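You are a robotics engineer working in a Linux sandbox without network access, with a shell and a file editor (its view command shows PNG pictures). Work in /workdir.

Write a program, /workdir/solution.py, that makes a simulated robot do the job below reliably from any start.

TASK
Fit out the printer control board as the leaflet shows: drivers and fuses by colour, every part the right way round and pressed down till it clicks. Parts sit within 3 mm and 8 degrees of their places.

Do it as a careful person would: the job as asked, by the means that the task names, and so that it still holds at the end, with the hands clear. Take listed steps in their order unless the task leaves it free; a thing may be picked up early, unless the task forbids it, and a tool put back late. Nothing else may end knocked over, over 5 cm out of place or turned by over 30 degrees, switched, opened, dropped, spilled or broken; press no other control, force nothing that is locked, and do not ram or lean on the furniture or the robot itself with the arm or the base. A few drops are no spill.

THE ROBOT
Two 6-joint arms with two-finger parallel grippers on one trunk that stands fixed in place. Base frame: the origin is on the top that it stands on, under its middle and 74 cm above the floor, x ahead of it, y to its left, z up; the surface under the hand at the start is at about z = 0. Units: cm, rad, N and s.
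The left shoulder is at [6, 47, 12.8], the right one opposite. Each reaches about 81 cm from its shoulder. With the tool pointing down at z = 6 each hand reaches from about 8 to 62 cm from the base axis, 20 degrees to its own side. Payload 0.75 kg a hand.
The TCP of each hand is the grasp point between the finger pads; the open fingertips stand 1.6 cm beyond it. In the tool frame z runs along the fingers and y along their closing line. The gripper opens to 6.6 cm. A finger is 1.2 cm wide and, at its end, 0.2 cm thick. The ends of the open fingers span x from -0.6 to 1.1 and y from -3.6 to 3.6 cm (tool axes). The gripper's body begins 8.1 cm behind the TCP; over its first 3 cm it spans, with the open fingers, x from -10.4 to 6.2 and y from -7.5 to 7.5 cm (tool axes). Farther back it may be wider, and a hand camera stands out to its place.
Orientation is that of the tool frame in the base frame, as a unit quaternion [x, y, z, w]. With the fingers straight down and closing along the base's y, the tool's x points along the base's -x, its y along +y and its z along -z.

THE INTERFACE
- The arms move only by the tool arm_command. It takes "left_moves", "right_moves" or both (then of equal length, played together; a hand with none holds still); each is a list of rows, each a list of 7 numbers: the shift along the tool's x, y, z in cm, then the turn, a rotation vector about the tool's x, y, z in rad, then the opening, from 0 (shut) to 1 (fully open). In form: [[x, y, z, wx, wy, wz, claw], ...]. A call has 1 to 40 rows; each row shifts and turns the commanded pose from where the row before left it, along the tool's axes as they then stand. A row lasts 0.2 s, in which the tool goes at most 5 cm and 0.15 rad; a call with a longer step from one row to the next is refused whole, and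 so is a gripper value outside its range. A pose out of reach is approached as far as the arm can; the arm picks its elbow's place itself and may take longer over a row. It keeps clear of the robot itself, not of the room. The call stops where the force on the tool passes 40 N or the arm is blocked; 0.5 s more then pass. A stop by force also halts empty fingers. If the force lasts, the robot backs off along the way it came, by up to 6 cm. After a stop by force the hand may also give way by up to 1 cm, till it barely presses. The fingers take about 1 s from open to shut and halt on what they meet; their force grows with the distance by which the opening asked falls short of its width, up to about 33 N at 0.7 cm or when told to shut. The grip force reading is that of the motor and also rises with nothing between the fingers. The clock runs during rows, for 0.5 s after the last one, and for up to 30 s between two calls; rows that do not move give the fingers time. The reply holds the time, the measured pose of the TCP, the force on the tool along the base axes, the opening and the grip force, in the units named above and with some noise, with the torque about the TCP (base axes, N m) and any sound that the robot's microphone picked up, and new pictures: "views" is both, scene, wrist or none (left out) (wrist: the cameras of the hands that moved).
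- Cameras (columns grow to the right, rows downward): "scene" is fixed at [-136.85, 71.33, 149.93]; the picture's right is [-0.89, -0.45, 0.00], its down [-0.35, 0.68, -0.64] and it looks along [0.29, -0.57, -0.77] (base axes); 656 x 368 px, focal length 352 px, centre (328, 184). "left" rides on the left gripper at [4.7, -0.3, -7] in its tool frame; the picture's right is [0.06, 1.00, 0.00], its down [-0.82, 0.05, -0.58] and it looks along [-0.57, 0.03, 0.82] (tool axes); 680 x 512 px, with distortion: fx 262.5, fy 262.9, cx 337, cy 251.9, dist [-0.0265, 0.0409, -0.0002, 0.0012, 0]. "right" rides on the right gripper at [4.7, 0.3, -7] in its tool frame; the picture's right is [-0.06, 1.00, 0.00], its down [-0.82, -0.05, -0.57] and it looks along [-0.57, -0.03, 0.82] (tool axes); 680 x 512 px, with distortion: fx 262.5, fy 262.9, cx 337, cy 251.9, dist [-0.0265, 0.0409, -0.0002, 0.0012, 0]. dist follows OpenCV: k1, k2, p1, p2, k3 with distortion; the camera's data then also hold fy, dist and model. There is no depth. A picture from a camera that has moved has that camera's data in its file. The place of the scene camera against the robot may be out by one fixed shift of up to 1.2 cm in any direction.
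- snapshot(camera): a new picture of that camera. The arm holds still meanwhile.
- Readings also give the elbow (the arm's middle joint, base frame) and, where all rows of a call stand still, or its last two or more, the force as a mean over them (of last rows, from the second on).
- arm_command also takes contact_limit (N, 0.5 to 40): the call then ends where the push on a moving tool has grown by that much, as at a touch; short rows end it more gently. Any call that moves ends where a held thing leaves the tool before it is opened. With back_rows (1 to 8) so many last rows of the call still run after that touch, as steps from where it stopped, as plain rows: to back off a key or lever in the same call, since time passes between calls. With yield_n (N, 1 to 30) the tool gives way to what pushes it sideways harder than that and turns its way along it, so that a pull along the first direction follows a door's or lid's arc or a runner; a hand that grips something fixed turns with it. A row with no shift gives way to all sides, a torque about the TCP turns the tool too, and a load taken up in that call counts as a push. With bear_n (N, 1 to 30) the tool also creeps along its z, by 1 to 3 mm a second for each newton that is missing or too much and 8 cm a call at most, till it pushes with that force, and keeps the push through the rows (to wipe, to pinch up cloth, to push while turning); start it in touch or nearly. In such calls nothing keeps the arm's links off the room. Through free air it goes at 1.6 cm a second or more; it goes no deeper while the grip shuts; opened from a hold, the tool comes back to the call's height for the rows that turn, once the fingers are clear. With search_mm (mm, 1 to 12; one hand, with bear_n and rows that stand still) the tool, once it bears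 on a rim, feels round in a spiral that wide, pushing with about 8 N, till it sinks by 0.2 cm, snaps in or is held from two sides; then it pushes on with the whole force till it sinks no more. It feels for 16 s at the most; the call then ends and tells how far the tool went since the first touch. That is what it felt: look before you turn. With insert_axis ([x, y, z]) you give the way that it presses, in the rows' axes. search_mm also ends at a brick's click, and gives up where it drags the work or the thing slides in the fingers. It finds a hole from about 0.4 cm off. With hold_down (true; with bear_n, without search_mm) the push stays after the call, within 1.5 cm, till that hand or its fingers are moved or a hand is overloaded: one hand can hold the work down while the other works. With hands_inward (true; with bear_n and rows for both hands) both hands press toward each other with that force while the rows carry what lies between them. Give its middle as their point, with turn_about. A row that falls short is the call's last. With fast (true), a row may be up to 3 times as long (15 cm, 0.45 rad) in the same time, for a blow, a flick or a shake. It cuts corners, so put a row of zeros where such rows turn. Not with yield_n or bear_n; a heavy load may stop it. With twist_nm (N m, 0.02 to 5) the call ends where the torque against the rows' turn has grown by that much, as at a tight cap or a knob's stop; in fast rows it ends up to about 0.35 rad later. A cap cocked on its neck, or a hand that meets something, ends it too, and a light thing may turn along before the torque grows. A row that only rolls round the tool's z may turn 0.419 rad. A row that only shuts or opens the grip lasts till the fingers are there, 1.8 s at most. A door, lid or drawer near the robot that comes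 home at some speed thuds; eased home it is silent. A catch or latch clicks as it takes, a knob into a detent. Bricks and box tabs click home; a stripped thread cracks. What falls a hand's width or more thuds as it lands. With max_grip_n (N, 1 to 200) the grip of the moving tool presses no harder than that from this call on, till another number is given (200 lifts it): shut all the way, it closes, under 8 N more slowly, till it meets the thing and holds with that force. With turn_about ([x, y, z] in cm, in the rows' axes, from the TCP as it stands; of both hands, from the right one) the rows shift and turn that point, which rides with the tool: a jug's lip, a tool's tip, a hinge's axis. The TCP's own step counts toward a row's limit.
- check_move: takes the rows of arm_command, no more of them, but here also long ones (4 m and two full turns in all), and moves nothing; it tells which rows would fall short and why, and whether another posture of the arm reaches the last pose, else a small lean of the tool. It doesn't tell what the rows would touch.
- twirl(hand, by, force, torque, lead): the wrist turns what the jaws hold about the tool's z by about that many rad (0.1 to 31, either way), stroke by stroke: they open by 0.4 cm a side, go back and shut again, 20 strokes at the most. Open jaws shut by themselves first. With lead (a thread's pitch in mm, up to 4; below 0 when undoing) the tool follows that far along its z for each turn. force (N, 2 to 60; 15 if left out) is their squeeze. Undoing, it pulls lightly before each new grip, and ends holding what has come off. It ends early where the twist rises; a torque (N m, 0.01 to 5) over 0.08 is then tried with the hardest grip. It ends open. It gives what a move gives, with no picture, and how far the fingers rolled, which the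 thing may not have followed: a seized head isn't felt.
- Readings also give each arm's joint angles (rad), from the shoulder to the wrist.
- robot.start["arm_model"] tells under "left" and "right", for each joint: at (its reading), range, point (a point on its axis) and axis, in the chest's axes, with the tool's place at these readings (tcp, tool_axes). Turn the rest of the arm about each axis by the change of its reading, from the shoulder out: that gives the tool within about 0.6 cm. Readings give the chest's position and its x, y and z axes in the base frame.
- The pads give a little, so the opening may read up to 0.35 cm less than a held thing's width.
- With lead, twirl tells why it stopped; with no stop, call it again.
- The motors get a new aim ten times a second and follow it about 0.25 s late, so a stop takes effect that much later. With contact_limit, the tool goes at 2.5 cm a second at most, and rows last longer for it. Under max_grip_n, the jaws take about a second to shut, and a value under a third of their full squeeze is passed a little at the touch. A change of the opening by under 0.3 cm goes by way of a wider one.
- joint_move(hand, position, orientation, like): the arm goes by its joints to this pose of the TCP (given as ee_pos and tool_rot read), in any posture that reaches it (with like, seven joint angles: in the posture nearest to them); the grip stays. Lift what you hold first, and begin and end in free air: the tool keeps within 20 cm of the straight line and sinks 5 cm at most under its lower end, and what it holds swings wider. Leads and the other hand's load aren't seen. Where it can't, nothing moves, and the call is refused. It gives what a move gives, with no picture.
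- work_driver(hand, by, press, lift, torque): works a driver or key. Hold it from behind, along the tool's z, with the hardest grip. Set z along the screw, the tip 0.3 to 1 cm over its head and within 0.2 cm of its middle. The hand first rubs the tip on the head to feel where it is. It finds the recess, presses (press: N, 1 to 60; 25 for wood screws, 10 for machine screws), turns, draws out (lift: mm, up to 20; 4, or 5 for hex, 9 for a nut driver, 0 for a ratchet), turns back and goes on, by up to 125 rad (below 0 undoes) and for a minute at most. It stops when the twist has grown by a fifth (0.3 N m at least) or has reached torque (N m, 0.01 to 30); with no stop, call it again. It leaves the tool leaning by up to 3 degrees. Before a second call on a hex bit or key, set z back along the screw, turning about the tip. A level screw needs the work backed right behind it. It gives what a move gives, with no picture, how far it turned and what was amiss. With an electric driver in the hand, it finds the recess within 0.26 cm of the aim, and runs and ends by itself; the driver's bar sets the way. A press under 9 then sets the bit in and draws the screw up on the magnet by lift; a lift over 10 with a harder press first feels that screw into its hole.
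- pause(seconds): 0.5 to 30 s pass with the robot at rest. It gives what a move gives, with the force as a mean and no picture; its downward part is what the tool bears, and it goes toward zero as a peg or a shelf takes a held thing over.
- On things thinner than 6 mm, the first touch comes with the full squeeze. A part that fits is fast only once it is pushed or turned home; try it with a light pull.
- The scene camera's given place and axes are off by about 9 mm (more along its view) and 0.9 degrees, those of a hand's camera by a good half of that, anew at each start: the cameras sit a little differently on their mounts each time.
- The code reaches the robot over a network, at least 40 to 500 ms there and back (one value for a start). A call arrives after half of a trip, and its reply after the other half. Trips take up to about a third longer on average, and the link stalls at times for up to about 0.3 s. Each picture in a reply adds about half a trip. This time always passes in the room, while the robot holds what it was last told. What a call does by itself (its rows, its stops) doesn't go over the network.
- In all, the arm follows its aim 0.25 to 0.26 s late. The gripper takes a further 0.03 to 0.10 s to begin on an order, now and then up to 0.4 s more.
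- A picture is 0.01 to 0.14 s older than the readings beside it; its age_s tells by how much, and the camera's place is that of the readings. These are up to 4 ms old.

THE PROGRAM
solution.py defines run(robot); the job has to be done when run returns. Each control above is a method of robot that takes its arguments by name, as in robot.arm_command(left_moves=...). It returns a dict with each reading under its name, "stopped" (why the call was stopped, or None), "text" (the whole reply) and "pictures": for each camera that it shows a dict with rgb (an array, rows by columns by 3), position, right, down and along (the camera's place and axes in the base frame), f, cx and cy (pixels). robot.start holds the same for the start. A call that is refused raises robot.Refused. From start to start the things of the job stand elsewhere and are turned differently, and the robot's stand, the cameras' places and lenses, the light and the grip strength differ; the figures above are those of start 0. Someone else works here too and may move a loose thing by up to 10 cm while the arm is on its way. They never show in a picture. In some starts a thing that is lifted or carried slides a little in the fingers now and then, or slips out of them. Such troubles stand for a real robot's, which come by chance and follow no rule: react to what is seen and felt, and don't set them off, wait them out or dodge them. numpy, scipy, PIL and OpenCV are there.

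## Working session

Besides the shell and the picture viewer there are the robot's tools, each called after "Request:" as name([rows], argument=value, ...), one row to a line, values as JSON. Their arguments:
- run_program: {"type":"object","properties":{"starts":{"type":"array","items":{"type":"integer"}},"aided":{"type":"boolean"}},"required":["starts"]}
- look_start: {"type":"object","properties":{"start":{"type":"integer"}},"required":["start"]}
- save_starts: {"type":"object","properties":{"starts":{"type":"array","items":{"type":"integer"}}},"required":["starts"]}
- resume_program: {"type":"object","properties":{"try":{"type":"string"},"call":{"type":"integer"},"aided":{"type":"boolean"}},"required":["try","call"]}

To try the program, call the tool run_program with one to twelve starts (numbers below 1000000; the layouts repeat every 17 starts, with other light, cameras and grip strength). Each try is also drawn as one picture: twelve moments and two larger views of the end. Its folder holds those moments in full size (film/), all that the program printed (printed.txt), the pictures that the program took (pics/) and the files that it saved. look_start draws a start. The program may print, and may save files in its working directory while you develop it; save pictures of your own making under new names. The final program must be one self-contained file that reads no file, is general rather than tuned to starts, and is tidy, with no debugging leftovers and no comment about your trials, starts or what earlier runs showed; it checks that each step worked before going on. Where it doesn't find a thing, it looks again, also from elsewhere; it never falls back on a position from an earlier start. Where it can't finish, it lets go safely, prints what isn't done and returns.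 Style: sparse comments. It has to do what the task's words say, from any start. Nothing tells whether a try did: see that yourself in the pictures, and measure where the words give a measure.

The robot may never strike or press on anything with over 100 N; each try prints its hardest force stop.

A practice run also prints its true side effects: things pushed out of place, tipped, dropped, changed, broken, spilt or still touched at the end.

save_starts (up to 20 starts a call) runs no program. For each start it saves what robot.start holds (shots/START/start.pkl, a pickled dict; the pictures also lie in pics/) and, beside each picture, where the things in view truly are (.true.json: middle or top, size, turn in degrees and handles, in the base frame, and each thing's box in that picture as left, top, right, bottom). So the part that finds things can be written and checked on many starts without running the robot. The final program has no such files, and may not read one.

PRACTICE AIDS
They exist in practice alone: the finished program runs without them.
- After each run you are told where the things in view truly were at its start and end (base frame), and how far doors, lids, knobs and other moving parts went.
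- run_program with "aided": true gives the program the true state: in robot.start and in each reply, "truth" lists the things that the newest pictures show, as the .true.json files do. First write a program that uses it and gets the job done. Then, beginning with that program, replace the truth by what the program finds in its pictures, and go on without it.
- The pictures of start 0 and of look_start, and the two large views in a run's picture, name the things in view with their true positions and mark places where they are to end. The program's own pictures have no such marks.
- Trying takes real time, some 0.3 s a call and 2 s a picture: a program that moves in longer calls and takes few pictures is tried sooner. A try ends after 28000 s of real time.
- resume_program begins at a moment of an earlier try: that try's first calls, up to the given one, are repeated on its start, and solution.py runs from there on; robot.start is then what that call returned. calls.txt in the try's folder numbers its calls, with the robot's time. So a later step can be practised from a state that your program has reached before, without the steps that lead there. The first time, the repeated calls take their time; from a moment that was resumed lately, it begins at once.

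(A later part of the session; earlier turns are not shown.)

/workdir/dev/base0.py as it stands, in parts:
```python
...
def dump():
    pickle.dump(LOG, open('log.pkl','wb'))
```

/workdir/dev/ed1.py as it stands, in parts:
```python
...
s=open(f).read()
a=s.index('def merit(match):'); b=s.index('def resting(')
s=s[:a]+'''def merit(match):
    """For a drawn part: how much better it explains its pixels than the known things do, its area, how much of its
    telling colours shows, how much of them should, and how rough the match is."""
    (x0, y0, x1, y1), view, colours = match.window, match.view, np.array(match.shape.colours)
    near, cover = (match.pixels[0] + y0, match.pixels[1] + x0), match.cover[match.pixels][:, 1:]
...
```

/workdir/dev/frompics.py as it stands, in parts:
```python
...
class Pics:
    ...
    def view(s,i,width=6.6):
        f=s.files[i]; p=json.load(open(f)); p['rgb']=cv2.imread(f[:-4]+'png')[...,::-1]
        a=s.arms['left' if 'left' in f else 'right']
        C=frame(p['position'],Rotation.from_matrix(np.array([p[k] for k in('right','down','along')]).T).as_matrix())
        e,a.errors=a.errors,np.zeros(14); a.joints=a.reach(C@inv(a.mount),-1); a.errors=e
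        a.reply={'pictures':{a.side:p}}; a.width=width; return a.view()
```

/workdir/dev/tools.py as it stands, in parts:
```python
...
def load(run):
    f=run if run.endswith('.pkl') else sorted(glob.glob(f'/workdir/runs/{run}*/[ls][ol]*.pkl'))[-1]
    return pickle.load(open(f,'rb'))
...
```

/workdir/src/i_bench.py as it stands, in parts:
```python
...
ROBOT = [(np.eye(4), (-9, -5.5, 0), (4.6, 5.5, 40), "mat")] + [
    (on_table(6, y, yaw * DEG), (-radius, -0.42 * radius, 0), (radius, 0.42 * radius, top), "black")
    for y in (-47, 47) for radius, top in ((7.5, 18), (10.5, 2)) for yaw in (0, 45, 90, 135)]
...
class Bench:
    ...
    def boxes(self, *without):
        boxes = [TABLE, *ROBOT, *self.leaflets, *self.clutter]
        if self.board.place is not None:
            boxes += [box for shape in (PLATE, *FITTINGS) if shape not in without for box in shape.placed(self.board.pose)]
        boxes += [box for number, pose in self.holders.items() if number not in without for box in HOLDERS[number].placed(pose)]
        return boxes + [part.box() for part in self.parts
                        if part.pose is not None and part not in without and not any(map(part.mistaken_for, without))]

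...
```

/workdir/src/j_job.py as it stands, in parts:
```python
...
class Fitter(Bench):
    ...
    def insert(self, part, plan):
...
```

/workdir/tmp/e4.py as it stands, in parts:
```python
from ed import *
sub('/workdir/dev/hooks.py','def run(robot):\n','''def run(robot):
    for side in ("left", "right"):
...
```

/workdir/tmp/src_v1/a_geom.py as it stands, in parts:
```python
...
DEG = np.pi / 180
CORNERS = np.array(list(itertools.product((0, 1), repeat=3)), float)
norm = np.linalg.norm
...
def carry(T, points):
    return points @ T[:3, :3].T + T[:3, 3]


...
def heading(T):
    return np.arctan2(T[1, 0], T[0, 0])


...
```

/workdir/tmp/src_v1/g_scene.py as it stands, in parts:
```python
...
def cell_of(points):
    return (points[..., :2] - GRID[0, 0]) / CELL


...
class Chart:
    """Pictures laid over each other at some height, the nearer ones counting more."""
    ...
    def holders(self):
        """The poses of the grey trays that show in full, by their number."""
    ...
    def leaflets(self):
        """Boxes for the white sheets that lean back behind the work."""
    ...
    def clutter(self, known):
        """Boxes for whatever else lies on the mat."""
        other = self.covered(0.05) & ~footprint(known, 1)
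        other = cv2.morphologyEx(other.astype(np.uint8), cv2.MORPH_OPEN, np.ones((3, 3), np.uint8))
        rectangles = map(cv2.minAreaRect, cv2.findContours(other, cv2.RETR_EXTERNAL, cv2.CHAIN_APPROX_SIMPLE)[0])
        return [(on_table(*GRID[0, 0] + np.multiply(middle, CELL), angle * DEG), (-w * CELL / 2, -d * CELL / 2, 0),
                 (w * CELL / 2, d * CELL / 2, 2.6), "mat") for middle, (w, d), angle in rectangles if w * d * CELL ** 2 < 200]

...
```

Request:
run_program(starts=[103,104,105,106,107,108,109,110,111,112])

```text
start 103: the program ran to its end; ended at 1271 s after 483 calls; force stops 0; side effects: none; picture: runs/045_start103/film.png
truly, at the start (base frame, cm): purple motor driver middle [30.5, 22.1, 1.2], turned -93.0 degrees; red motor driver middle [39.2, 16.2, 0.8], turned 68.0 degrees; yellow motor driver middle [38.0, 24.2, 1.2], turned 48.0 degrees; pink motor driver middle [21.4, 7.1, 1.3], turned 77.0 degrees; red fuse middle [22.4, -36.9, 0.3], turned -45.0 degrees; wide terminal plug middle [41.8, -19.2, 1.2], turned -138.0 degrees; narrow terminal plug middle [32.9, -31.0, 0.7], turned -144.0 degrees; relay middle [33.3, -10.2, 0.8], turned 42.0 degrees; radio module middle [29.6, -34.3, 0.8], turned -141.0 degrees; memory card middle [25.3, 22.5, 2.2], turned -93.0 degrees; memory stick middle [25.0, 17.1, 2.9], turned -93.0 degrees; heat sink middle [39.1, 4.2, 0.8], turned -123.0 degrees; retaining cap middle [33.2, 30.5, 0.8], turned -90.0 degrees; driver holder middle [30.8, 19.6, 0.9], turned -93.0 degrees; idler gear middle [26.4, 32.5, 0.8], turned -90.0 degrees; spur gear middle [33.7, 37.5, 0.6], turned -90.0 degrees
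truly, at the end (base frame, cm): purple motor driver middle [27.1, 4.0, 2.0], turned -90.0 degrees; yellow motor driver middle [27.1, -2.6, 2.0], turned -90.0 degrees; pink motor driver middle [27.1, -5.9, 2.0], turned -90.0 degrees; brown fuse middle [19.9, -4.1, 2.5], turned 90.0 degrees; red fuse middle [19.9, -6.6, 2.4], turned 91.0 degrees; blue fuse middle [20.0, -9.1, 2.4], turned -91.0 degrees; wide terminal plug middle [19.7, 3.7, 2.7], turned -90.0 degrees; narrow terminal plug middle [19.7, -0.7, 2.6], turned -90.0 degrees; relay middle [20.1, -11.9, 2.9], turned -90.0 degrees; radio module middle [27.3, -10.7, 2.3], turned -90.0 degrees; memory card middle [23.7, -10.4, 3.1], turned -90.0 degrees; memory stick middle [23.4, 4.1, 3.7], turned -90.0 degrees; heat sink middle [27.1, -2.6, 3.1], turned 90.0 degrees; heat sink middle [27.1, 4.0, 3.1], turned -90.0 degrees; heat sink middle [27.1, 0.7, 3.1], turned 90.0 degrees; heat sink middle [27.1, -5.9, 3.1], turned 90.0 degrees
A step with the pink driver failed: it is stuck

start 104: the program ran to its end; ended at 1400 s after 553 calls; force stops 0; side effects: none; picture: runs/045_start104/film.png
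truly, at the start (base frame, cm): red motor driver middle [38.0, 2.2, 0.6], turned 167.0 degrees; yellow motor driver middle [38.5, 17.6, 0.6], turned 25.0 degrees; pink motor driver middle [26.3, 13.6, 1.2], turned -90.0 degrees; brown fuse middle [25.2, -17.1, 0.9], turned -69.0 degrees; blue fuse middle [25.3, -0.7, 1.7], turned 62.0 degrees; wide terminal plug middle [39.3, -2.1, 1.2], turned -51.0 degrees; relay middle [36.3, -7.2, 1.5], turned 19.0 degrees; radio module middle [26.0, -35.9, 0.8], turned 77.0 degrees; heat sink middle [41.1, 11.2, 0.8], turned 42.0 degrees; heat sink middle [30.7, -32.3, 0.8], turned -65.0 degrees; heat sink middle [33.8, 3.7, 0.8], turned -112.0 degrees; retaining cap middle [33.2, 30.5, 0.8], turned -90.0 degrees; driver holder middle [26.7, 16.0, 0.9], turned -90.0 degrees; idler gear middle [26.4, 32.5, 0.8], turned -90.0 degrees; spur gear middle [33.7, 37.5, 0.6], turned -90.0 degrees; leaflet middle [53.9, -13.8, 13.3], turned -88.0 degrees
truly, at the end (base frame, cm): red motor driver middle [27.1, 0.7, 2.0], turned -90.0 degrees; yellow motor driver middle [27.1, -2.6, 2.0], turned -90.0 degrees; pink motor driver middle [27.1, -5.9, 2.0], turned -90.0 degrees; brown fuse middle [19.9, -4.1, 2.4], turned 89.0 degrees; red fuse middle [19.9, -6.6, 2.4], turned 90.0 degrees; blue fuse middle [19.9, -9.1, 2.4], turned -90.0 degrees; wide terminal plug middle [19.7, 3.7, 2.6], turned -90.0 degrees; narrow terminal plug middle [19.7, -0.7, 2.6], turned -90.0 degrees; relay middle [20.1, -11.9, 2.9], turned 90.0 degrees; radio module middle [27.3, -10.7, 2.2], turned -90.0 degrees; memory card middle [23.7, -10.4, 3.0], turned -90.0 degrees; memory stick middle [23.4, 4.1, 3.7], turned -90.0 degrees; heat sink middle [27.1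, -2.6, 3.1], turned 90.0 degrees; heat sink middle [27.1, 4.0, 3.1], turned 90.0 degrees; heat sink middle [27.1, -5.9, 3.1], turned -90.0 degrees; heat sink middle [27.1, 0.7, 3.1], turned -90.0 degrees
A step with the blue fuse failed: it is stuck
A step with the blue fuse failed: it is stuck
A step with the stick failed: it did not go in

start 105: the program ran to its end; ended at 1778 s after 588 calls; force stops 0; side effects: none; picture: runs/045_start105/film.png
truly, at the start (base frame, cm): purple motor driver middle [25.8, 19.8, 0.6], turned -11.0 degrees; red motor driver middle [28.9, 10.5, 1.2], turned -109.0 degrees; yellow motor driver middle [33.4, 16.6, 1.0], turned 29.0 degrees; pink motor driver middle [24.8, 4.9, 0.6], turned 103.0 degrees; wide terminal plug middle [31.5, -5.2, 1.4], turned 164.0 degrees; relay middle [35.3, -37.5, 1.5], turned 151.0 degrees; radio module middle [43.2, -20.2, 0.8], turned -126.0 degrees; heat sink middle [42.1, 14.6, 0.8], turned -5.0 degrees; heat sink middle [36.2, -8.9, 0.8], turned -165.0 degrees; heat sink middle [35.2, -0.3, 0.8], turned -120.0 degrees; heat sink middle [44.5, -30.9, 0.8], turned -77.0 degrees; driver holder middle [26.7, 11.0, 0.9], turned -90.0 degrees; fuse holder middle [26.7, -28.3, 0.7], turned -90.0 degrees; leaflet middle [57.7, -12.2, 13.3], turned -90.0 degrees; retaining cap middle [33.2, 25.5, 0.8], turned -90.0 degrees; idler gear middle [26.4, 27.5, 0.8], turned -90.0 degrees
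truly, at the end (base frame, cm): purple motor driver middle [27.1, -1.0, 2.0], turned -90.0 degrees; red motor driver middle [27.1, -4.3, 2.0], turned -90.0 degrees; yellow motor driver middle [27.1, -7.6, 2.0], turned -90.0 degrees; pink motor driver middle [27.1, -10.9, 2.0], turned -90.0 degrees; brown fuse middle [19.9, -9.1, 2.4], turned -90.0 degrees; red fuse middle [19.9, -11.6, 2.4], turned -89.0 degrees; blue fuse middle [19.9, -14.1, 2.5], turned -90.0 degrees; wide terminal plug middle [19.7, -1.3, 2.6], turned -90.0 degrees; narrow terminal plug middle [19.7, -5.7, 2.6], turned -90.0 degrees; relay middle [20.1, -16.9, 2.9], turned -90.0 degrees; radio module middle [27.3, -15.7, 2.2], turned -89.0 degrees; memory card middle [23.7, -15.6, 3.0], turned -89.0 degrees; memory stick middle [23.4, -0.9, 3.7], turned -89.0 degrees; heat sink middle [27.1, -7.6, 3.1], turned -90.0 degrees; heat sink middle [27.1, -1.0, 3.1], turned -91.0 degrees; heat sink middle [27.1, -4.3, 3.1], turned -91.0 degrees
A step with the red driver failed: stopped in row 9 (left hand): the held thing left the tool; the commanded pose is now the measured one
A step with the card failed: the fingers met something

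start 106: the program ran to its end; ended at 4042 s after 1046 calls; force stops 3, the hardest at 49 N; side effects: none; picture: runs/045_start106/film.png
truly, at the start (base frame, cm): purple motor driver middle [25.9, 24.8, 0.6], turned -91.0 degrees; red motor driver middle [41.1, 0.1, 0.6], turned 87.0 degrees; yellow motor driver middle [36.2, 25.2, 0.6], turned 41.0 degrees; pink motor driver middle [31.3, 13.6, 1.2], turned -90.0 degrees; brown fuse middle [17.3, -23.6, 0.3], turned 115.0 degrees; wide terminal plug middle [41.5, -11.2, 1.2], turned 60.0 degrees; narrow terminal plug middle [36.1, -35.0, 1.2], turned 5.0 degrees; relay middle [18.1, 5.3, 1.5], turned -45.0 degrees; radio module middle [27.6, -17.1, 0.8], turned -87.0 degrees; memory card middle [26.1, 18.6, 2.2], turned -90.0 degrees; memory stick middle [26.1, 13.2, 2.9], turned -90.0 degrees; heat sink middle [16.7, -8.1, 0.8], turned 68.0 degrees; heat sink middle [43.1, 22.0, 0.8], turned -41.0 degrees; heat sink middle [44.3, 13.1, 0.8], turned 82.0 degrees; driver holder middle [31.7, 16.0, 0.9], turned -90.0 degrees; drive yoke middle [24.7, 29.8, 1.2], turned -90.0 degrees
truly, at the end (base frame, cm): purple motor driver middle [32.1, 4.0, 2.0], turned -90.0 degrees; red motor driver middle [32.1, 0.7, 2.0], turned -90.0 degrees; yellow motor driver middle [32.1, -2.6, 2.0], turned -90.0 degrees; pink motor driver middle [32.1, -5.9, 2.0], turned -90.0 degrees; brown fuse middle [24.9, -4.1, 2.4], turned 90.0 degrees; red fuse middle [24.9, -6.6, 2.4], turned 90.0 degrees; blue fuse middle [24.9, -9.1, 2.4], turned 90.0 degrees; wide terminal plug middle [24.7, 3.7, 2.6], turned -90.0 degrees; narrow terminal plug middle [24.7, -0.7, 2.6], turned -90.0 degrees; relay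 middle [25.1, -11.9, 3.0], turned -90.0 degrees; radio module middle [32.3, -10.7, 2.2], turned -89.0 degrees; memory card middle [26.0, 18.8, 2.2], turned -91.0 degrees; memory stick middle [28.4, 4.1, 3.7], turned -90.0 degrees; heat sink middle [32.1, 0.7, 3.1], turned -90.0 degrees; heat sink middle [32.1, -2.6, 3.1], turned -91.0 degrees; heat sink middle [32.1, 4.0, 3.1], turned 90.0 degrees
A step with the pink driver failed: the grip was wrong
A step with the heat sink of the yellow driver failed: not found
A step with the heat sink of the pink driver failed: not found
A step with the heat sink of the pink driver failed: not found
A step with the heat sink of the pink driver failed: not found
A step with the heat sink of the pink driver failed: not found
A step with the relay failed: stopped in row 14 (right hand): the held thing left the tool; the commanded pose is now the measured one
A step with the card failed: not found
A step with the card failed: not found
A step with the card failed: not found
A step with the card failed: not found
A step with the heat sink of the pink driver failed: not found
A step with the heat sink of the pink driver failed: not found
A step with the heat sink of the pink driver failed: not found
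A step with the heat sink of the pink driver failed: not found
A step with the card failed: it has moved
A step with the card failed: the grip was wrong
A step with the card failed: it has moved
A step with the card failed: the fingers met something
A step with the card failed: the fingers met something
A step with the card failed: it has moved
A step with the card failed: the fingers met something
A step with the card failed: the fingers met something
A step with the card failed: stopped in row 18 (right hand): the force on the tool passed its limit at 41 N (the readings are from after the stop); the commanded pose is now the measured one
A step with the card failed: stopped in row 18 (right hand): the force on the tool passed its limit at 40 N (the readings are from after the stop); the commanded pose is now the measured one
A step with the card failed: stopped in row 20 (right hand): the arm was blocked (hand on something outside); the commanded pose is now the measured one
A step with the card failed: it has moved
A step with the card failed: no grasp
A step with the card failed: not found
Not fitted: the heat sink of the pink driver (not found)
Not fitted: the card (not found)

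start 107: the program ran to its end; ended at 1613 s after 586 calls; force stops 0; side effects: none; picture: runs/045_start107/film.png
truly, at the start (base frame, cm): purple motor driver middle [26.0, 18.4, 1.2], turned -49.0 degrees; red motor driver middle [46.4, 1.1, 0.6], turned 74.0 degrees; yellow motor driver middle [43.7, 16.8, 0.6], turned -1.0 degrees; pink motor driver middle [30.3, 9.8, 0.6], turned 20.0 degrees; brown fuse middle [18.0, -5.0, 0.3], turned 66.0 degrees; blue fuse middle [26.7, -9.6, 1.7], turned 115.0 degrees; wide terminal plug middle [45.9, -22.6, 1.2], turned -45.0 degrees; narrow terminal plug middle [26.8, -38.3, 1.2], turned -48.0 degrees; relay middle [22.7, -6.1, 2.1], turned 167.0 degrees; radio module middle [28.7, 0.6, 1.5], turned -30.0 degrees; memory card middle [19.3, 20.0, 2.2], turned -86.0 degrees; memory stick middle [19.7, 14.6, 2.9], turned -86.0 degrees; heat sink middle [45.6, -7.4, 0.8], turned -71.0 degrees; heat sink middle [42.0, 2.2, 0.8], turned -11.0 degrees; heat sink middle [38.6, -6.4, 0.8], turned -19.0 degrees; heat sink middle [17.3, -10.7, 0.8], turned 116.0 degrees
truly, at the end (base frame, cm): pink motor driver middle [32.1, -5.9, 2.0], turned -89.0 degrees; brown fuse middle [24.9, -4.1, 2.4], turned -89.0 degrees; red fuse middle [24.9, -6.6, 2.4], turned 90.0 degrees; blue fuse middle [24.8, -9.1, 2.5], turned -91.0 degrees; wide terminal plug middle [24.7, 3.7, 2.6], turned -90.0 degrees; narrow terminal plug middle [24.7, -0.7, 2.6], turned -90.0 degrees; relay middle [25.1, -11.9, 2.9], turned -90.0 degrees; radio module middle [32.3, -10.7, 2.2], turned -90.0 degrees; memory card middle [28.7, -10.4, 3.0], turned -89.0 degrees; memory stick middle [28.4, 4.1, 3.8], turned -89.0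 degrees; heat sink middle [32.1, -2.6, 3.1], turned -90.0 degrees; heat sink middle [32.1, 0.7, 3.1], turned 90.0 degrees; heat sink middle [32.1, 4.0, 3.1], turned -91.0 degrees; heat sink middle [32.1, -5.9, 3.1], turned -90.0 degrees; large gear middle [24.2, 38.0, 0.8], turned -90.0 degrees; idler gear middle [31.4, 32.5, 0.8], turned -90.0 degrees
A step with the radio failed: it is stuck
A step with the purple driver failed: it has moved

start 108: the program ran to its end; ended at 2471 s after 746 calls; force stops 0; side effects: none; picture: runs/045_start108/film.png
truly, at the start (base frame, cm): purple motor driver middle [34.0, 7.2, 1.2], turned -132.0 degrees; red motor driver middle [39.9, -8.7, 0.6], turned -142.0 degrees; yellow motor driver middle [37.5, 11.8, 1.2], turned 91.0 degrees; pink motor driver middle [29.5, 2.9, 0.8], turned -122.0 degrees; brown fuse middle [21.5, -37.8, 0.3], turned -165.0 degrees; red fuse middle [37.0, -42.7, 0.3], turned -92.0 degrees; wide terminal plug middle [44.0, -23.8, 1.2], turned -1.0 degrees; narrow terminal plug middle [45.0, -6.9, 1.2], turned 59.0 degrees; relay middle [41.1, -15.4, 1.5], turned -53.0 degrees; radio module middle [31.1, -20.9, 0.8], turned -126.0 degrees; memory card middle [26.4, 14.7, 2.2], turned -92.0 degrees; memory stick middle [26.3, 9.3, 2.9], turned -92.0 degrees; heat sink middle [17.5, -4.6, 0.8], turned 158.0 degrees; heat sink middle [16.5, -19.2, 0.8], turned -100.0 degrees; heat sink middle [43.5, 8.9, 0.8], turned 14.0 degrees; driver holder middle [32.0, 11.9, 0.9], turned -92.0 degrees
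truly, at the end (base frame, cm): purple motor driver middle [32.1, -1.0, 2.0], turned -90.0 degrees; red motor driver middle [32.1, -4.3, 2.0], turned -90.0 degrees; yellow motor driver middle [32.1, -7.6, 2.0], turned -90.0 degrees; pink motor driver middle [32.1, -10.9, 2.0], turned -90.0 degrees; brown fuse middle [24.9, -9.1, 2.4], turned 89.0 degrees; red fuse middle [24.9, -11.6, 2.5], turned 90.0 degrees; blue fuse middle [-2.1, -19.7, 0.3], turned 15.0 degrees; wide terminal plug middle [24.7, -1.3, 2.6], turned -90.0 degrees; narrow terminal plug middle [24.7, -5.7, 2.6], turned -90.0 degrees; relay middle [25.1, -16.9, 2.9], turned 90.0 degrees; radio module middle [32.3, -15.7, 2.2], turned -90.0 degrees; memory card middle [28.7, -15.6, 3.0], turned -89.0 degrees; memory stick middle [28.4, -0.9, 3.7], turned -89.0 degrees; heat sink middle [32.1, -1.0, 3.1], turned -90.0 degrees; heat sink middle [32.1, -7.6, 3.1], turned -89.0 degrees; heat sink middle [32.1, -10.9, 3.1], turned -90.0 degrees
A step with the blue fuse failed: it has moved
A step with the blue fuse failed: not found
A step with the blue fuse failed: not found
A step with the blue fuse failed: not found
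A step with the blue fuse failed: not found
A step with the blue fuse failed: not found
A step with the blue fuse failed: not found
A step with the blue fuse failed: not found
A step with the blue fuse failed: not found
Not fitted: the blue fuse (not found)

start 109: the program ran to its end; ended at 1545 s after 526 calls; force stops 0; side effects: none; picture: runs/045_start109/film.png
truly, at the start (base frame, cm): red motor driver middle [24.2, 13.8, 0.9], turned -127.0 degrees; yellow motor driver middle [36.9, 24.8, 0.6], turned 24.0 degrees; narrow terminal plug middle [38.5, -33.6, 1.2], turned 129.0 degrees; relay middle [30.1, -35.0, 1.5], turned 165.0 degrees; heat sink middle [38.8, 2.6, 0.8], turned -33.0 degrees; heat sink middle [41.1, -15.3, 0.8], turned 77.0 degrees; heat sink middle [40.6, -3.0, 0.8], turned -168.0 degrees; heat sink middle [41.1, -25.6, 0.8], turned 58.0 degrees; leaflet middle [55.5, -8.7, 13.3], turned -93.0 degrees; fuse holder middle [26.7, -23.3, 0.7], turned -90.0 degrees; retaining cap middle [33.2, 30.5, 0.8], turned -90.0 degrees; driver holder middle [17.1, 18.9, 0.9], turned -110.0 degrees; idler gear middle [26.4, 32.5, 0.8], turned -90.0 degrees; drive yoke middle [19.7, 29.8, 1.2], turned -90.0 degrees; spur gear middle [33.7, 37.5, 0.6], turned -90.0 degrees; small gear middle [25.7, 39.5, 0.8], turned -90.0 degrees
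truly, at the end (base frame, cm): red motor driver middle [27.1, 0.7, 2.0], turned -90.0 degrees; yellow motor driver middle [27.1, -2.6, 2.0], turned -90.0 degrees; pink motor driver middle [27.1, -5.9, 2.0], turned -90.0 degrees; brown fuse middle [19.9, -4.1, 2.4], turned -90.0 degrees; red fuse middle [19.9, -6.6, 2.4], turned 90.0 degrees; blue fuse middle [19.9, -9.1, 2.5], turned 90.0 degrees; wide terminal plug middle [19.7, 3.7, 2.6], turned -90.0 degrees; narrow terminal plug middle [19.7, -0.7, 2.6], turned -90.0 degrees; relay middle [20.1, -11.9, 2.9], turned -90.0 degrees; radio module middle [27.3, -10.7, 2.3], turned -90.0 degrees; memory card middle [23.7, -10.4, 3.0], turned -90.0 degrees; memory stick middle [23.4, 4.1, 3.8], turned -89.0 degrees; heat sink middle [27.1, 0.7, 3.1], turned 90.0 degrees; heat sink middle [27.1, -5.9, 3.1], turned -89.0 degrees; heat sink middle [27.1, 4.0, 3.1], turned 90.0 degrees; heat sink middle [27.1, -2.6, 3.1], turned 90.0 degrees
A step with the blue fuse failed: it is stuck
A step with the yellow driver failed: stopped in row 10 (left hand): the held thing left the tool; the commanded pose is now the measured one
A step with the brown fuse failed: it did not go in

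start 110: the program ran to its end; ended at 1425 s after 506 calls; force stops 0; side effects: none; picture: runs/045_start110/film.png
truly, at the start (base frame, cm): purple motor driver middle [38.2, 25.2, 0.6], turned 172.0 degrees; red motor driver middle [42.2, 7.1, 0.6], turned 105.0 degrees; yellow motor driver middle [39.6, 13.4, 0.6], turned -68.0 degrees; pink motor driver middle [27.0, 8.7, 0.6], turned 109.0 degrees; brown fuse middle [27.2, -2.7, 1.7], turned -88.0 degrees; narrow terminal plug middle [34.0, -6.3, 1.2], turned -47.0 degrees; relay middle [36.5, 3.3, 1.5], turned -52.0 degrees; radio module middle [36.9, -14.6, 0.8], turned -78.0 degrees; heat sink middle [32.6, -2.6, 0.8], turned 158.0 degrees; heat sink middle [39.7, -23.6, 0.8], turned -33.0 degrees; retaining cap middle [33.2, 30.5, 0.8], turned -90.0 degrees; leaflet middle [56.0, 3.6, 13.3], turned -86.0 degrees; spur gear middle [33.7, 37.5, 0.6], turned -90.0 degrees; spacer middle [38.4, 46.3, 1.2], turned -90.0 degrees; fuse holder middle [26.7, -23.3, 0.7], turned -90.0 degrees; driver holder middle [26.7, 16.0, 0.9], turned -90.0 degrees
truly, at the end (base frame, cm): red motor driver middle [27.1, 0.7, 2.0], turned -90.0 degrees; yellow motor driver middle [27.1, -2.6, 2.0], turned -90.0 degrees; pink motor driver middle [27.1, -5.9, 2.0], turned -90.0 degrees; brown fuse middle [19.9, -4.1, 2.4], turned -90.0 degrees; red fuse middle [19.9, -6.6, 2.4], turned 90.0 degrees; blue fuse middle [19.9, -9.1, 2.4], turned 90.0 degrees; wide terminal plug middle [19.7, 3.7, 2.6], turned -90.0 degrees; narrow terminal plug middle [19.7, -0.7, 2.6], turned -90.0 degrees; relay middle [20.1, -11.9, 3.0], turned 90.0 degrees; radio module middle [27.3, -10.7, 2.2], turned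 -90.0 degrees; memory card middle [23.7, -10.4, 3.0], turned -90.0 degrees; memory stick middle [23.4, 4.1, 3.7], turned -89.0 degrees; heat sink middle [27.1, 0.7, 3.1], turned -90.0 degrees; heat sink middle [27.1, -5.9, 3.1], turned -90.0 degrees; heat sink middle [27.1, 4.0, 3.1], turned 90.0 degrees; heat sink middle [27.1, -2.6, 3.1], turned -91.0 degrees
A step with the heat sink of the yellow driver failed: it has moved

start 111: the program ran to its end; ended at 1186 s after 457 calls; force stops 0; side effects: none; picture: runs/045_start111/film.png
truly, at the start (base frame, cm): purple motor driver middle [28.1, 16.3, 1.2], turned 96.0 degrees; red motor driver middle [32.0, 11.0, 1.2], turned 136.0 degrees; yellow motor driver middle [28.9, 24.8, 0.6], turned -129.0 degrees; pink motor driver middle [22.2, 8.9, 0.6], turned 140.0 degrees; wide terminal plug middle [26.8, -39.7, 1.2], turned -132.0 degrees; relay middle [39.4, -34.8, 1.5], turned 14.0 degrees; radio module middle [33.6, -10.0, 0.8], turned -75.0 degrees; heat sink middle [39.8, -6.6, 0.8], turned 83.0 degrees; heat sink middle [36.1, 2.7, 0.8], turned -97.0 degrees; fuse holder middle [26.7, -23.3, 0.7], turned -90.0 degrees; driver holder middle [26.7, 16.0, 0.9], turned -90.0 degrees; leaflet middle [53.5, 4.4, 13.3], turned -86.0 degrees; retaining cap middle [33.2, 30.5, 0.8], turned -90.0 degrees; idler gear middle [26.4, 32.5, 0.8], turned -90.0 degrees; spur gear middle [33.7, 37.5, 0.6], turned -90.0 degrees; small gear middle [25.7, 39.5, 0.8], turned -90.0 degrees
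truly, at the end (base frame, cm): purple motor driver middle [27.1, 4.0, 2.0], turned -90.0 degrees; yellow motor driver middle [27.1, -2.6, 2.0], turned -90.0 degrees; pink motor driver middle [27.1, -5.9, 2.0], turned -90.0 degrees; brown fuse middle [19.9, -4.1, 2.4], turned 90.0 degrees; red fuse middle [19.9, -6.6, 2.4], turned 90.0 degrees; blue fuse middle [19.9, -9.1, 2.4], turned 91.0 degrees; wide terminal plug middle [19.7, 3.7, 2.6], turned -90.0 degrees; narrow terminal plug middle [19.7, -0.7, 2.7], turned -90.0 degrees; relay middle [20.1, -11.9, 2.9], turned 91.0 degrees; radio module middle [27.3, -10.7, 2.2], turned -90.0 degrees; memory card middle [23.7, -10.4, 3.0], turned -90.0 degrees; memory stick middle [23.4, 4.1, 3.7], turned -90.0 degrees; heat sink middle [27.1, 4.0, 3.1], turned 90.0 degrees; heat sink middle [27.1, -2.6, 3.1], turned 90.0 degrees; heat sink middle [27.1, 0.7, 3.1], turned -90.0 degrees; heat sink middle [27.1, -5.9, 3.1], turned -90.0 degrees

start 112: the program ran to its end; ended at 1266 s after 462 calls; force stops 0; side effects: none; picture: runs/045_start112/film.png
truly, at the start (base frame, cm): purple motor driver middle [36.9, 22.9, 0.6], turned -84.0 degrees; red motor driver middle [41.6, 0.2, 0.6], turned -171.0 degrees; yellow motor driver middle [33.7, 20.4, 1.2], turned 122.0 degrees; pink motor driver middle [25.5, 15.9, 1.2], turned 83.0 degrees; wide terminal plug middle [27.4, -36.0, 1.2], turned -112.0 degrees; narrow terminal plug middle [34.4, -6.4, 1.2], turned -155.0 degrees; relay middle [35.0, -14.6, 1.5], turned -122.0 degrees; memory card middle [21.1, 18.6, 2.2], turned -90.0 degrees; heat sink middle [41.1, 6.5, 0.8], turned 100.0 degrees; heat sink middle [37.4, 10.0, 0.8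], turned -158.0 degrees; heat sink middle [37.1, -22.5, 0.8], turned -123.0 degrees; driver holder middle [26.7, 16.0, 0.9], turned -90.0 degrees; fuse holder middle [25.6, -25.1, 0.7], turned -91.0 degrees; retaining cap middle [33.2, 30.5, 0.8], turned -90.0 degrees; idler gear middle [26.4, 32.5, 0.8], turned -90.0 degrees; drive yoke middle [19.7, 29.8, 1.2], turned -90.0 degrees
truly, at the end (base frame, cm): red motor driver middle [27.1, 0.7, 2.0], turned -89.0 degrees; yellow motor driver middle [27.1, -2.6, 2.0], turned -90.0 degrees; pink motor driver middle [27.1, -5.9, 2.0], turned -90.0 degrees; brown fuse middle [19.8, -4.1, 2.4], turned -90.0 degrees; red fuse middle [19.9, -6.6, 2.4], turned -91.0 degrees; blue fuse middle [19.9, -9.1, 2.4], turned -90.0 degrees; wide terminal plug middle [19.7, 3.7, 2.6], turned -90.0 degrees; narrow terminal plug middle [19.7, -0.7, 2.6], turned -90.0 degrees; relay middle [20.1, -11.9, 2.9], turned -90.0 degrees; radio module middle [27.3, -10.7, 2.2], turned -90.0 degrees; memory card middle [23.7, -10.4, 3.0], turned -90.0 degrees; memory stick middle [23.4, 4.1, 3.7], turned -90.0 degrees; heat sink middle [27.1, 0.7, 3.1], turned 91.0 degrees; heat sink middle [27.1, 4.0, 3.1], turned -89.0 degrees; heat sink middle [27.1, -2.6, 3.1], turned 90.0 degrees; heat sink middle [27.1, -5.9, 3.1], turned 90.0 degrees
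```

```bash
cd /workdir && cat > tmp/t106.py <<'E'
import sys; sys.path.insert(0,'/workdir/dev')
from frompics import *
import time; t0=time.time()
d=sys.argv[1]; P=Pics(d); F=P.F
pos={i:np.array(json.load(open(P.files[i]))['position']) for i in P.order}
n=len(P.views); first=P.order[:n]
starts=[k for k in range(n,len(P.order)-n+1) if all(norm(pos[P.order[k+j]]-pos[first[j]])<1.5 for j in range(n))]
print(n,[P.order[k] for k in starts])
ims=[]
for k in [0,starts[1],starts[-1]]:
    vs=P.views if k==0 else [P.view(i) for i in P.order[k:k+n]]
    ch=Chart(vs,0.6); F.holders=F.holders|ch.holders(); F.leaflets=ch.leaflets(); F.clutter=[]; cl=ch.clutter(F.boxes()[1:])
    print('holders',{h:(T[:2,3],round(heading(T)/DEG)) for h,T in F.holders.items()})
    w=[x[1]**3 for x in ch.layers]; im=sum(x[0]*a[...,None] for x,a in zip(ch.layers,w))/(sum(w)[...,None]+1e-12)
    im=cv2.resize(np.clip(im*1.2,0,255).astype(np.uint8),None,fx=2,fy=2)
    for T,lo,hi,_ in cl+F.leaflets+ROBOT[:1]:
        cv2.polylines(im,[cv2.convexHull((2*cell_of(carry(T,lo+CORNERS*np.subtract(hi,lo)))).astype(np.int32))],True,(255,0,255),1)
    ims.append(im)
    if k==starts[1]: F.clutter=cl; pickle.dump((F,vs),open('/workdir/tmp/%s.pkl'%d,'wb'))
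cv2.imwrite('/workdir/tmp/%s.png'%d,np.hstack(ims)[...,::-1]); print(time.time()-t0)
E
(timeout 100 ./py tmp/t106.py 045_start106 > tmp/r0.txt 2>&1 & timeout 100 ./py tmp/t106.py 045_start108 > tmp/r1.txt 2>&1; wait); cat tmp/r0.txt tmp/r1.txt
```

```text
fitting 6 [28.85 -3.56 -1.57]
20 [230, 295, 332, 370, 406, 647, 699, 749, 791, 828, 863, 898, 933, 1100]
holders {1: (array([ 31.87, -23.38]), -90)}
holders {1: (array([ 31.87, -23.38]), -90)}
holders {1: (array([ 31.88, -23.38]), -90)}
14.582409381866455
fitting 7 [28.7  -8.23 -1.57]
20 [360, 408, 454, 496, 658, 701, 746, 789]
holders {0: (array([31.83, 12.18]), -92), 1: (array([ 31.71, -28.01]), -90)}
holders {0: (array([31.86, 12.18]), -92), 1: (array([ 31.73, -28.01]), -90)}
holders {0: (array([31.91, 12.11]), -91), 1: (array([ 31.73, -28.01]), -90)}
14.864548206329346
```

View /workdir/tmp/045_start106.png

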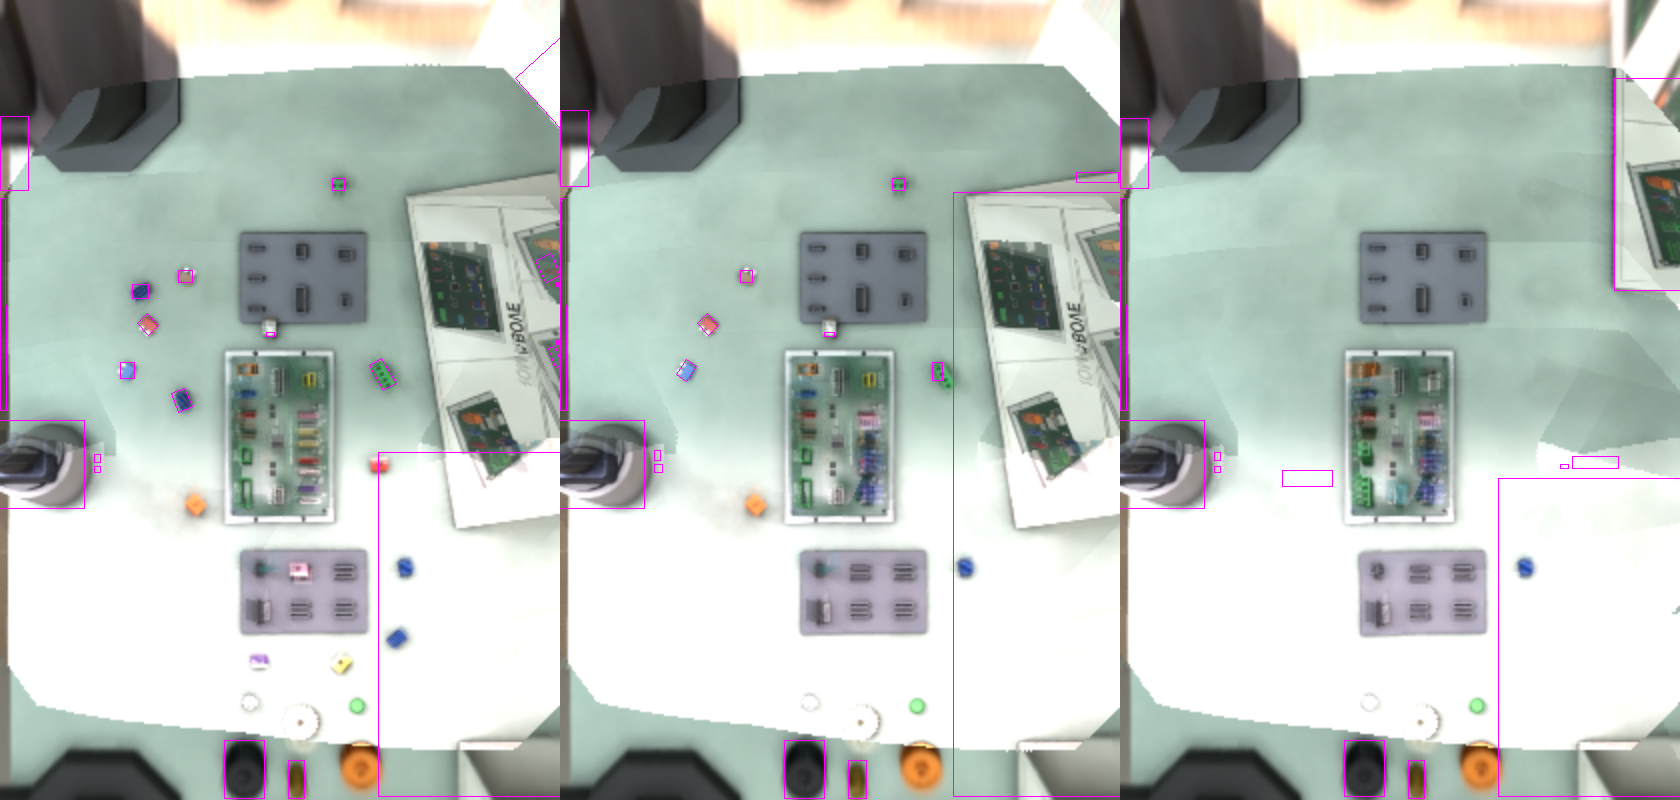

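View /workdir/tmp/045_start108.png

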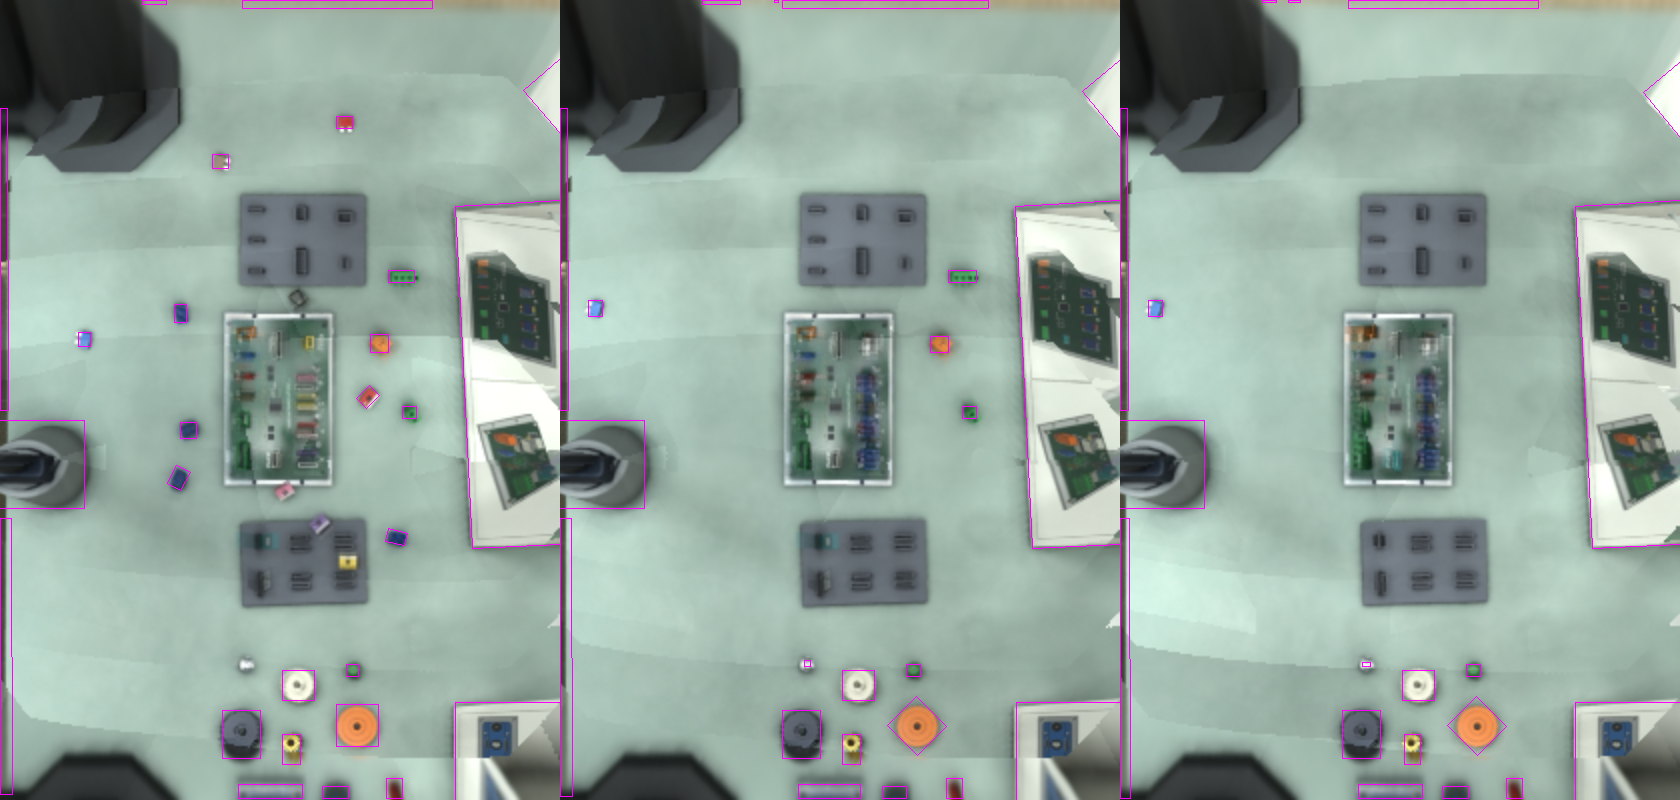

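```bash
cd /workdir && cat > tmp/g.py <<'E'
import glob,cv2,numpy as np,sys,pickle
np.set_printoptions(precision=2,suppress=True,linewidth=160)
D={}
for d in sorted(glob.glob('runs/04[015]_*')+glob.glob('runs/03[378]_*')):
    fs=sorted((f for f in glob.glob(d+'/pics/0[0-3]*.png') if '000_' not in f))
    for side,n in(('left',6),('right',8)):
        own=[f for f in fs if side in f][:n]
        if len(own)==n: D[d[5:],side]=np.vstack([cv2.GaussianBlur(cv2.imread(f)[:244,:,::-1].astype(np.float32),(0,0),2)[:240:4,::4].reshape(-1,3) for f in own])+1
pickle.dump(D,open('tmp/g.pkl','wb'))
rows=[]
for k,pixels in D.items():
    tint=np.log(pixels[:,::2]/pixels[:,1:2]); red,blue=tint.T
    m=(-0.3<red)&(red<-0.05)&(-0.2<blue)&(blue<0.1)&(red+blue<-0.1); mat=pixels[m]
    old=np.median(mat[mat[:,1]>0.7*np.percentile(mat[:,1],80)],0)
    light=pixels[:,1]>np.percentile(pixels[:,1],35); t0=np.median(tint[light],0)
    m2=(abs(tint-t0)<0.05).all(1); mat=pixels[m2]
    new=np.median(mat[mat[:,1]>0.7*np.percentile(mat[:,1],80)],0)
    rows.append((abs(np.log(new/old)).max(),k,t0,m.mean(),m2.mean(),old,new))
rows.sort(key=lambda r:-r[0]); print(len(rows),np.percentile([r[0] for r in rows],[50,90]),min(r[4] for r in rows))
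for r in rows[:8]: print('%.3f'%r[0],*r[1],r[2],'%.2f %.2f'%r[3:5],r[5].round(),r[6].round())
E
timeout 60 ./py tmp/g.py; sed -n '/def learn_camera/,$p' src/d_arm.py | tail -22
```

```text
118 [0. 0.] 0.6565522875816994
0.515 045_start106 left [-0.02 -0.08] 0.01 0.75 [110. 124. 111.] [184. 187. 172.]
0.120 038_start74 right [-0.09  0.  ] 0.11 0.67 [136. 151. 150.] [153. 167. 168.]
0.108 041_start97 right [-0.04 -0.06] 0.16 0.73 [127. 134. 126.] [141. 147. 139.]
0.058 040_start84 left [-0.11  0.01] 0.43 0.73 [156. 174. 175.] [165. 184. 185.]
0.041 037_start69 left [-0.08 -0.02] 0.35 0.70 [134. 146. 143.] [140. 151. 148.]
0.027 033_start52 right [-0.04 -0.11] 0.27 0.75 [153. 162. 146.] [158. 165. 146.]
0.018 037_start66 right [-0.05 -0.11] 0.34 0.66 [154. 163. 146.] [153. 160. 143.]
0.010 040_start83 right [-0.06 -0.07] 0.59 0.68 [163. 173. 161.] [165. 174. 162.]
        outline = []
        for tip, root in (finger(OPEN, side, (0, 2.5)) for side in (-1, 1)):
            for a, b, count in ((tip[3], root[3], 14), (tip[2], tip[0], 10), (tip[0], root[0], 14)):
                outline += list(np.linspace(a, b, count)[1:-1])

        def drawn(errors):
            return views[0].project(carry(inv(self.lens(errors)), np.array(outline))).T[::-1]

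        def misses(errors):
            return map_coordinates(distance, 3 * drawn(errors) + 1, float, 1, "nearest") / 0.5

        for turn in range(16):
            prior = np.diag(SPREAD ** -2 * np.r_[[1] * 9, [1e4 if turn < 8 else 1] * 3, 1, 1])
            miss, J = misses(self.errors), slopes_of(misses, self.errors)
            weighted = J.T / np.sqrt(1 + miss ** 2)
            self.certainty = weighted @ J + prior
            self.errors = self.errors - np.linalg.solve(self.certainty, weighted @ miss + prior @ self.errors)
        self.guess = self.errors
        steepness = np.median(map_coordinates(3 * np.hypot(*np.gradient(fine)), 3 * drawn(self.errors) + 1, order=1))
        self.blur = float(np.clip(0.4 / steepness, 0.6, 2))
        for view in views:
            self.develop(view)
```

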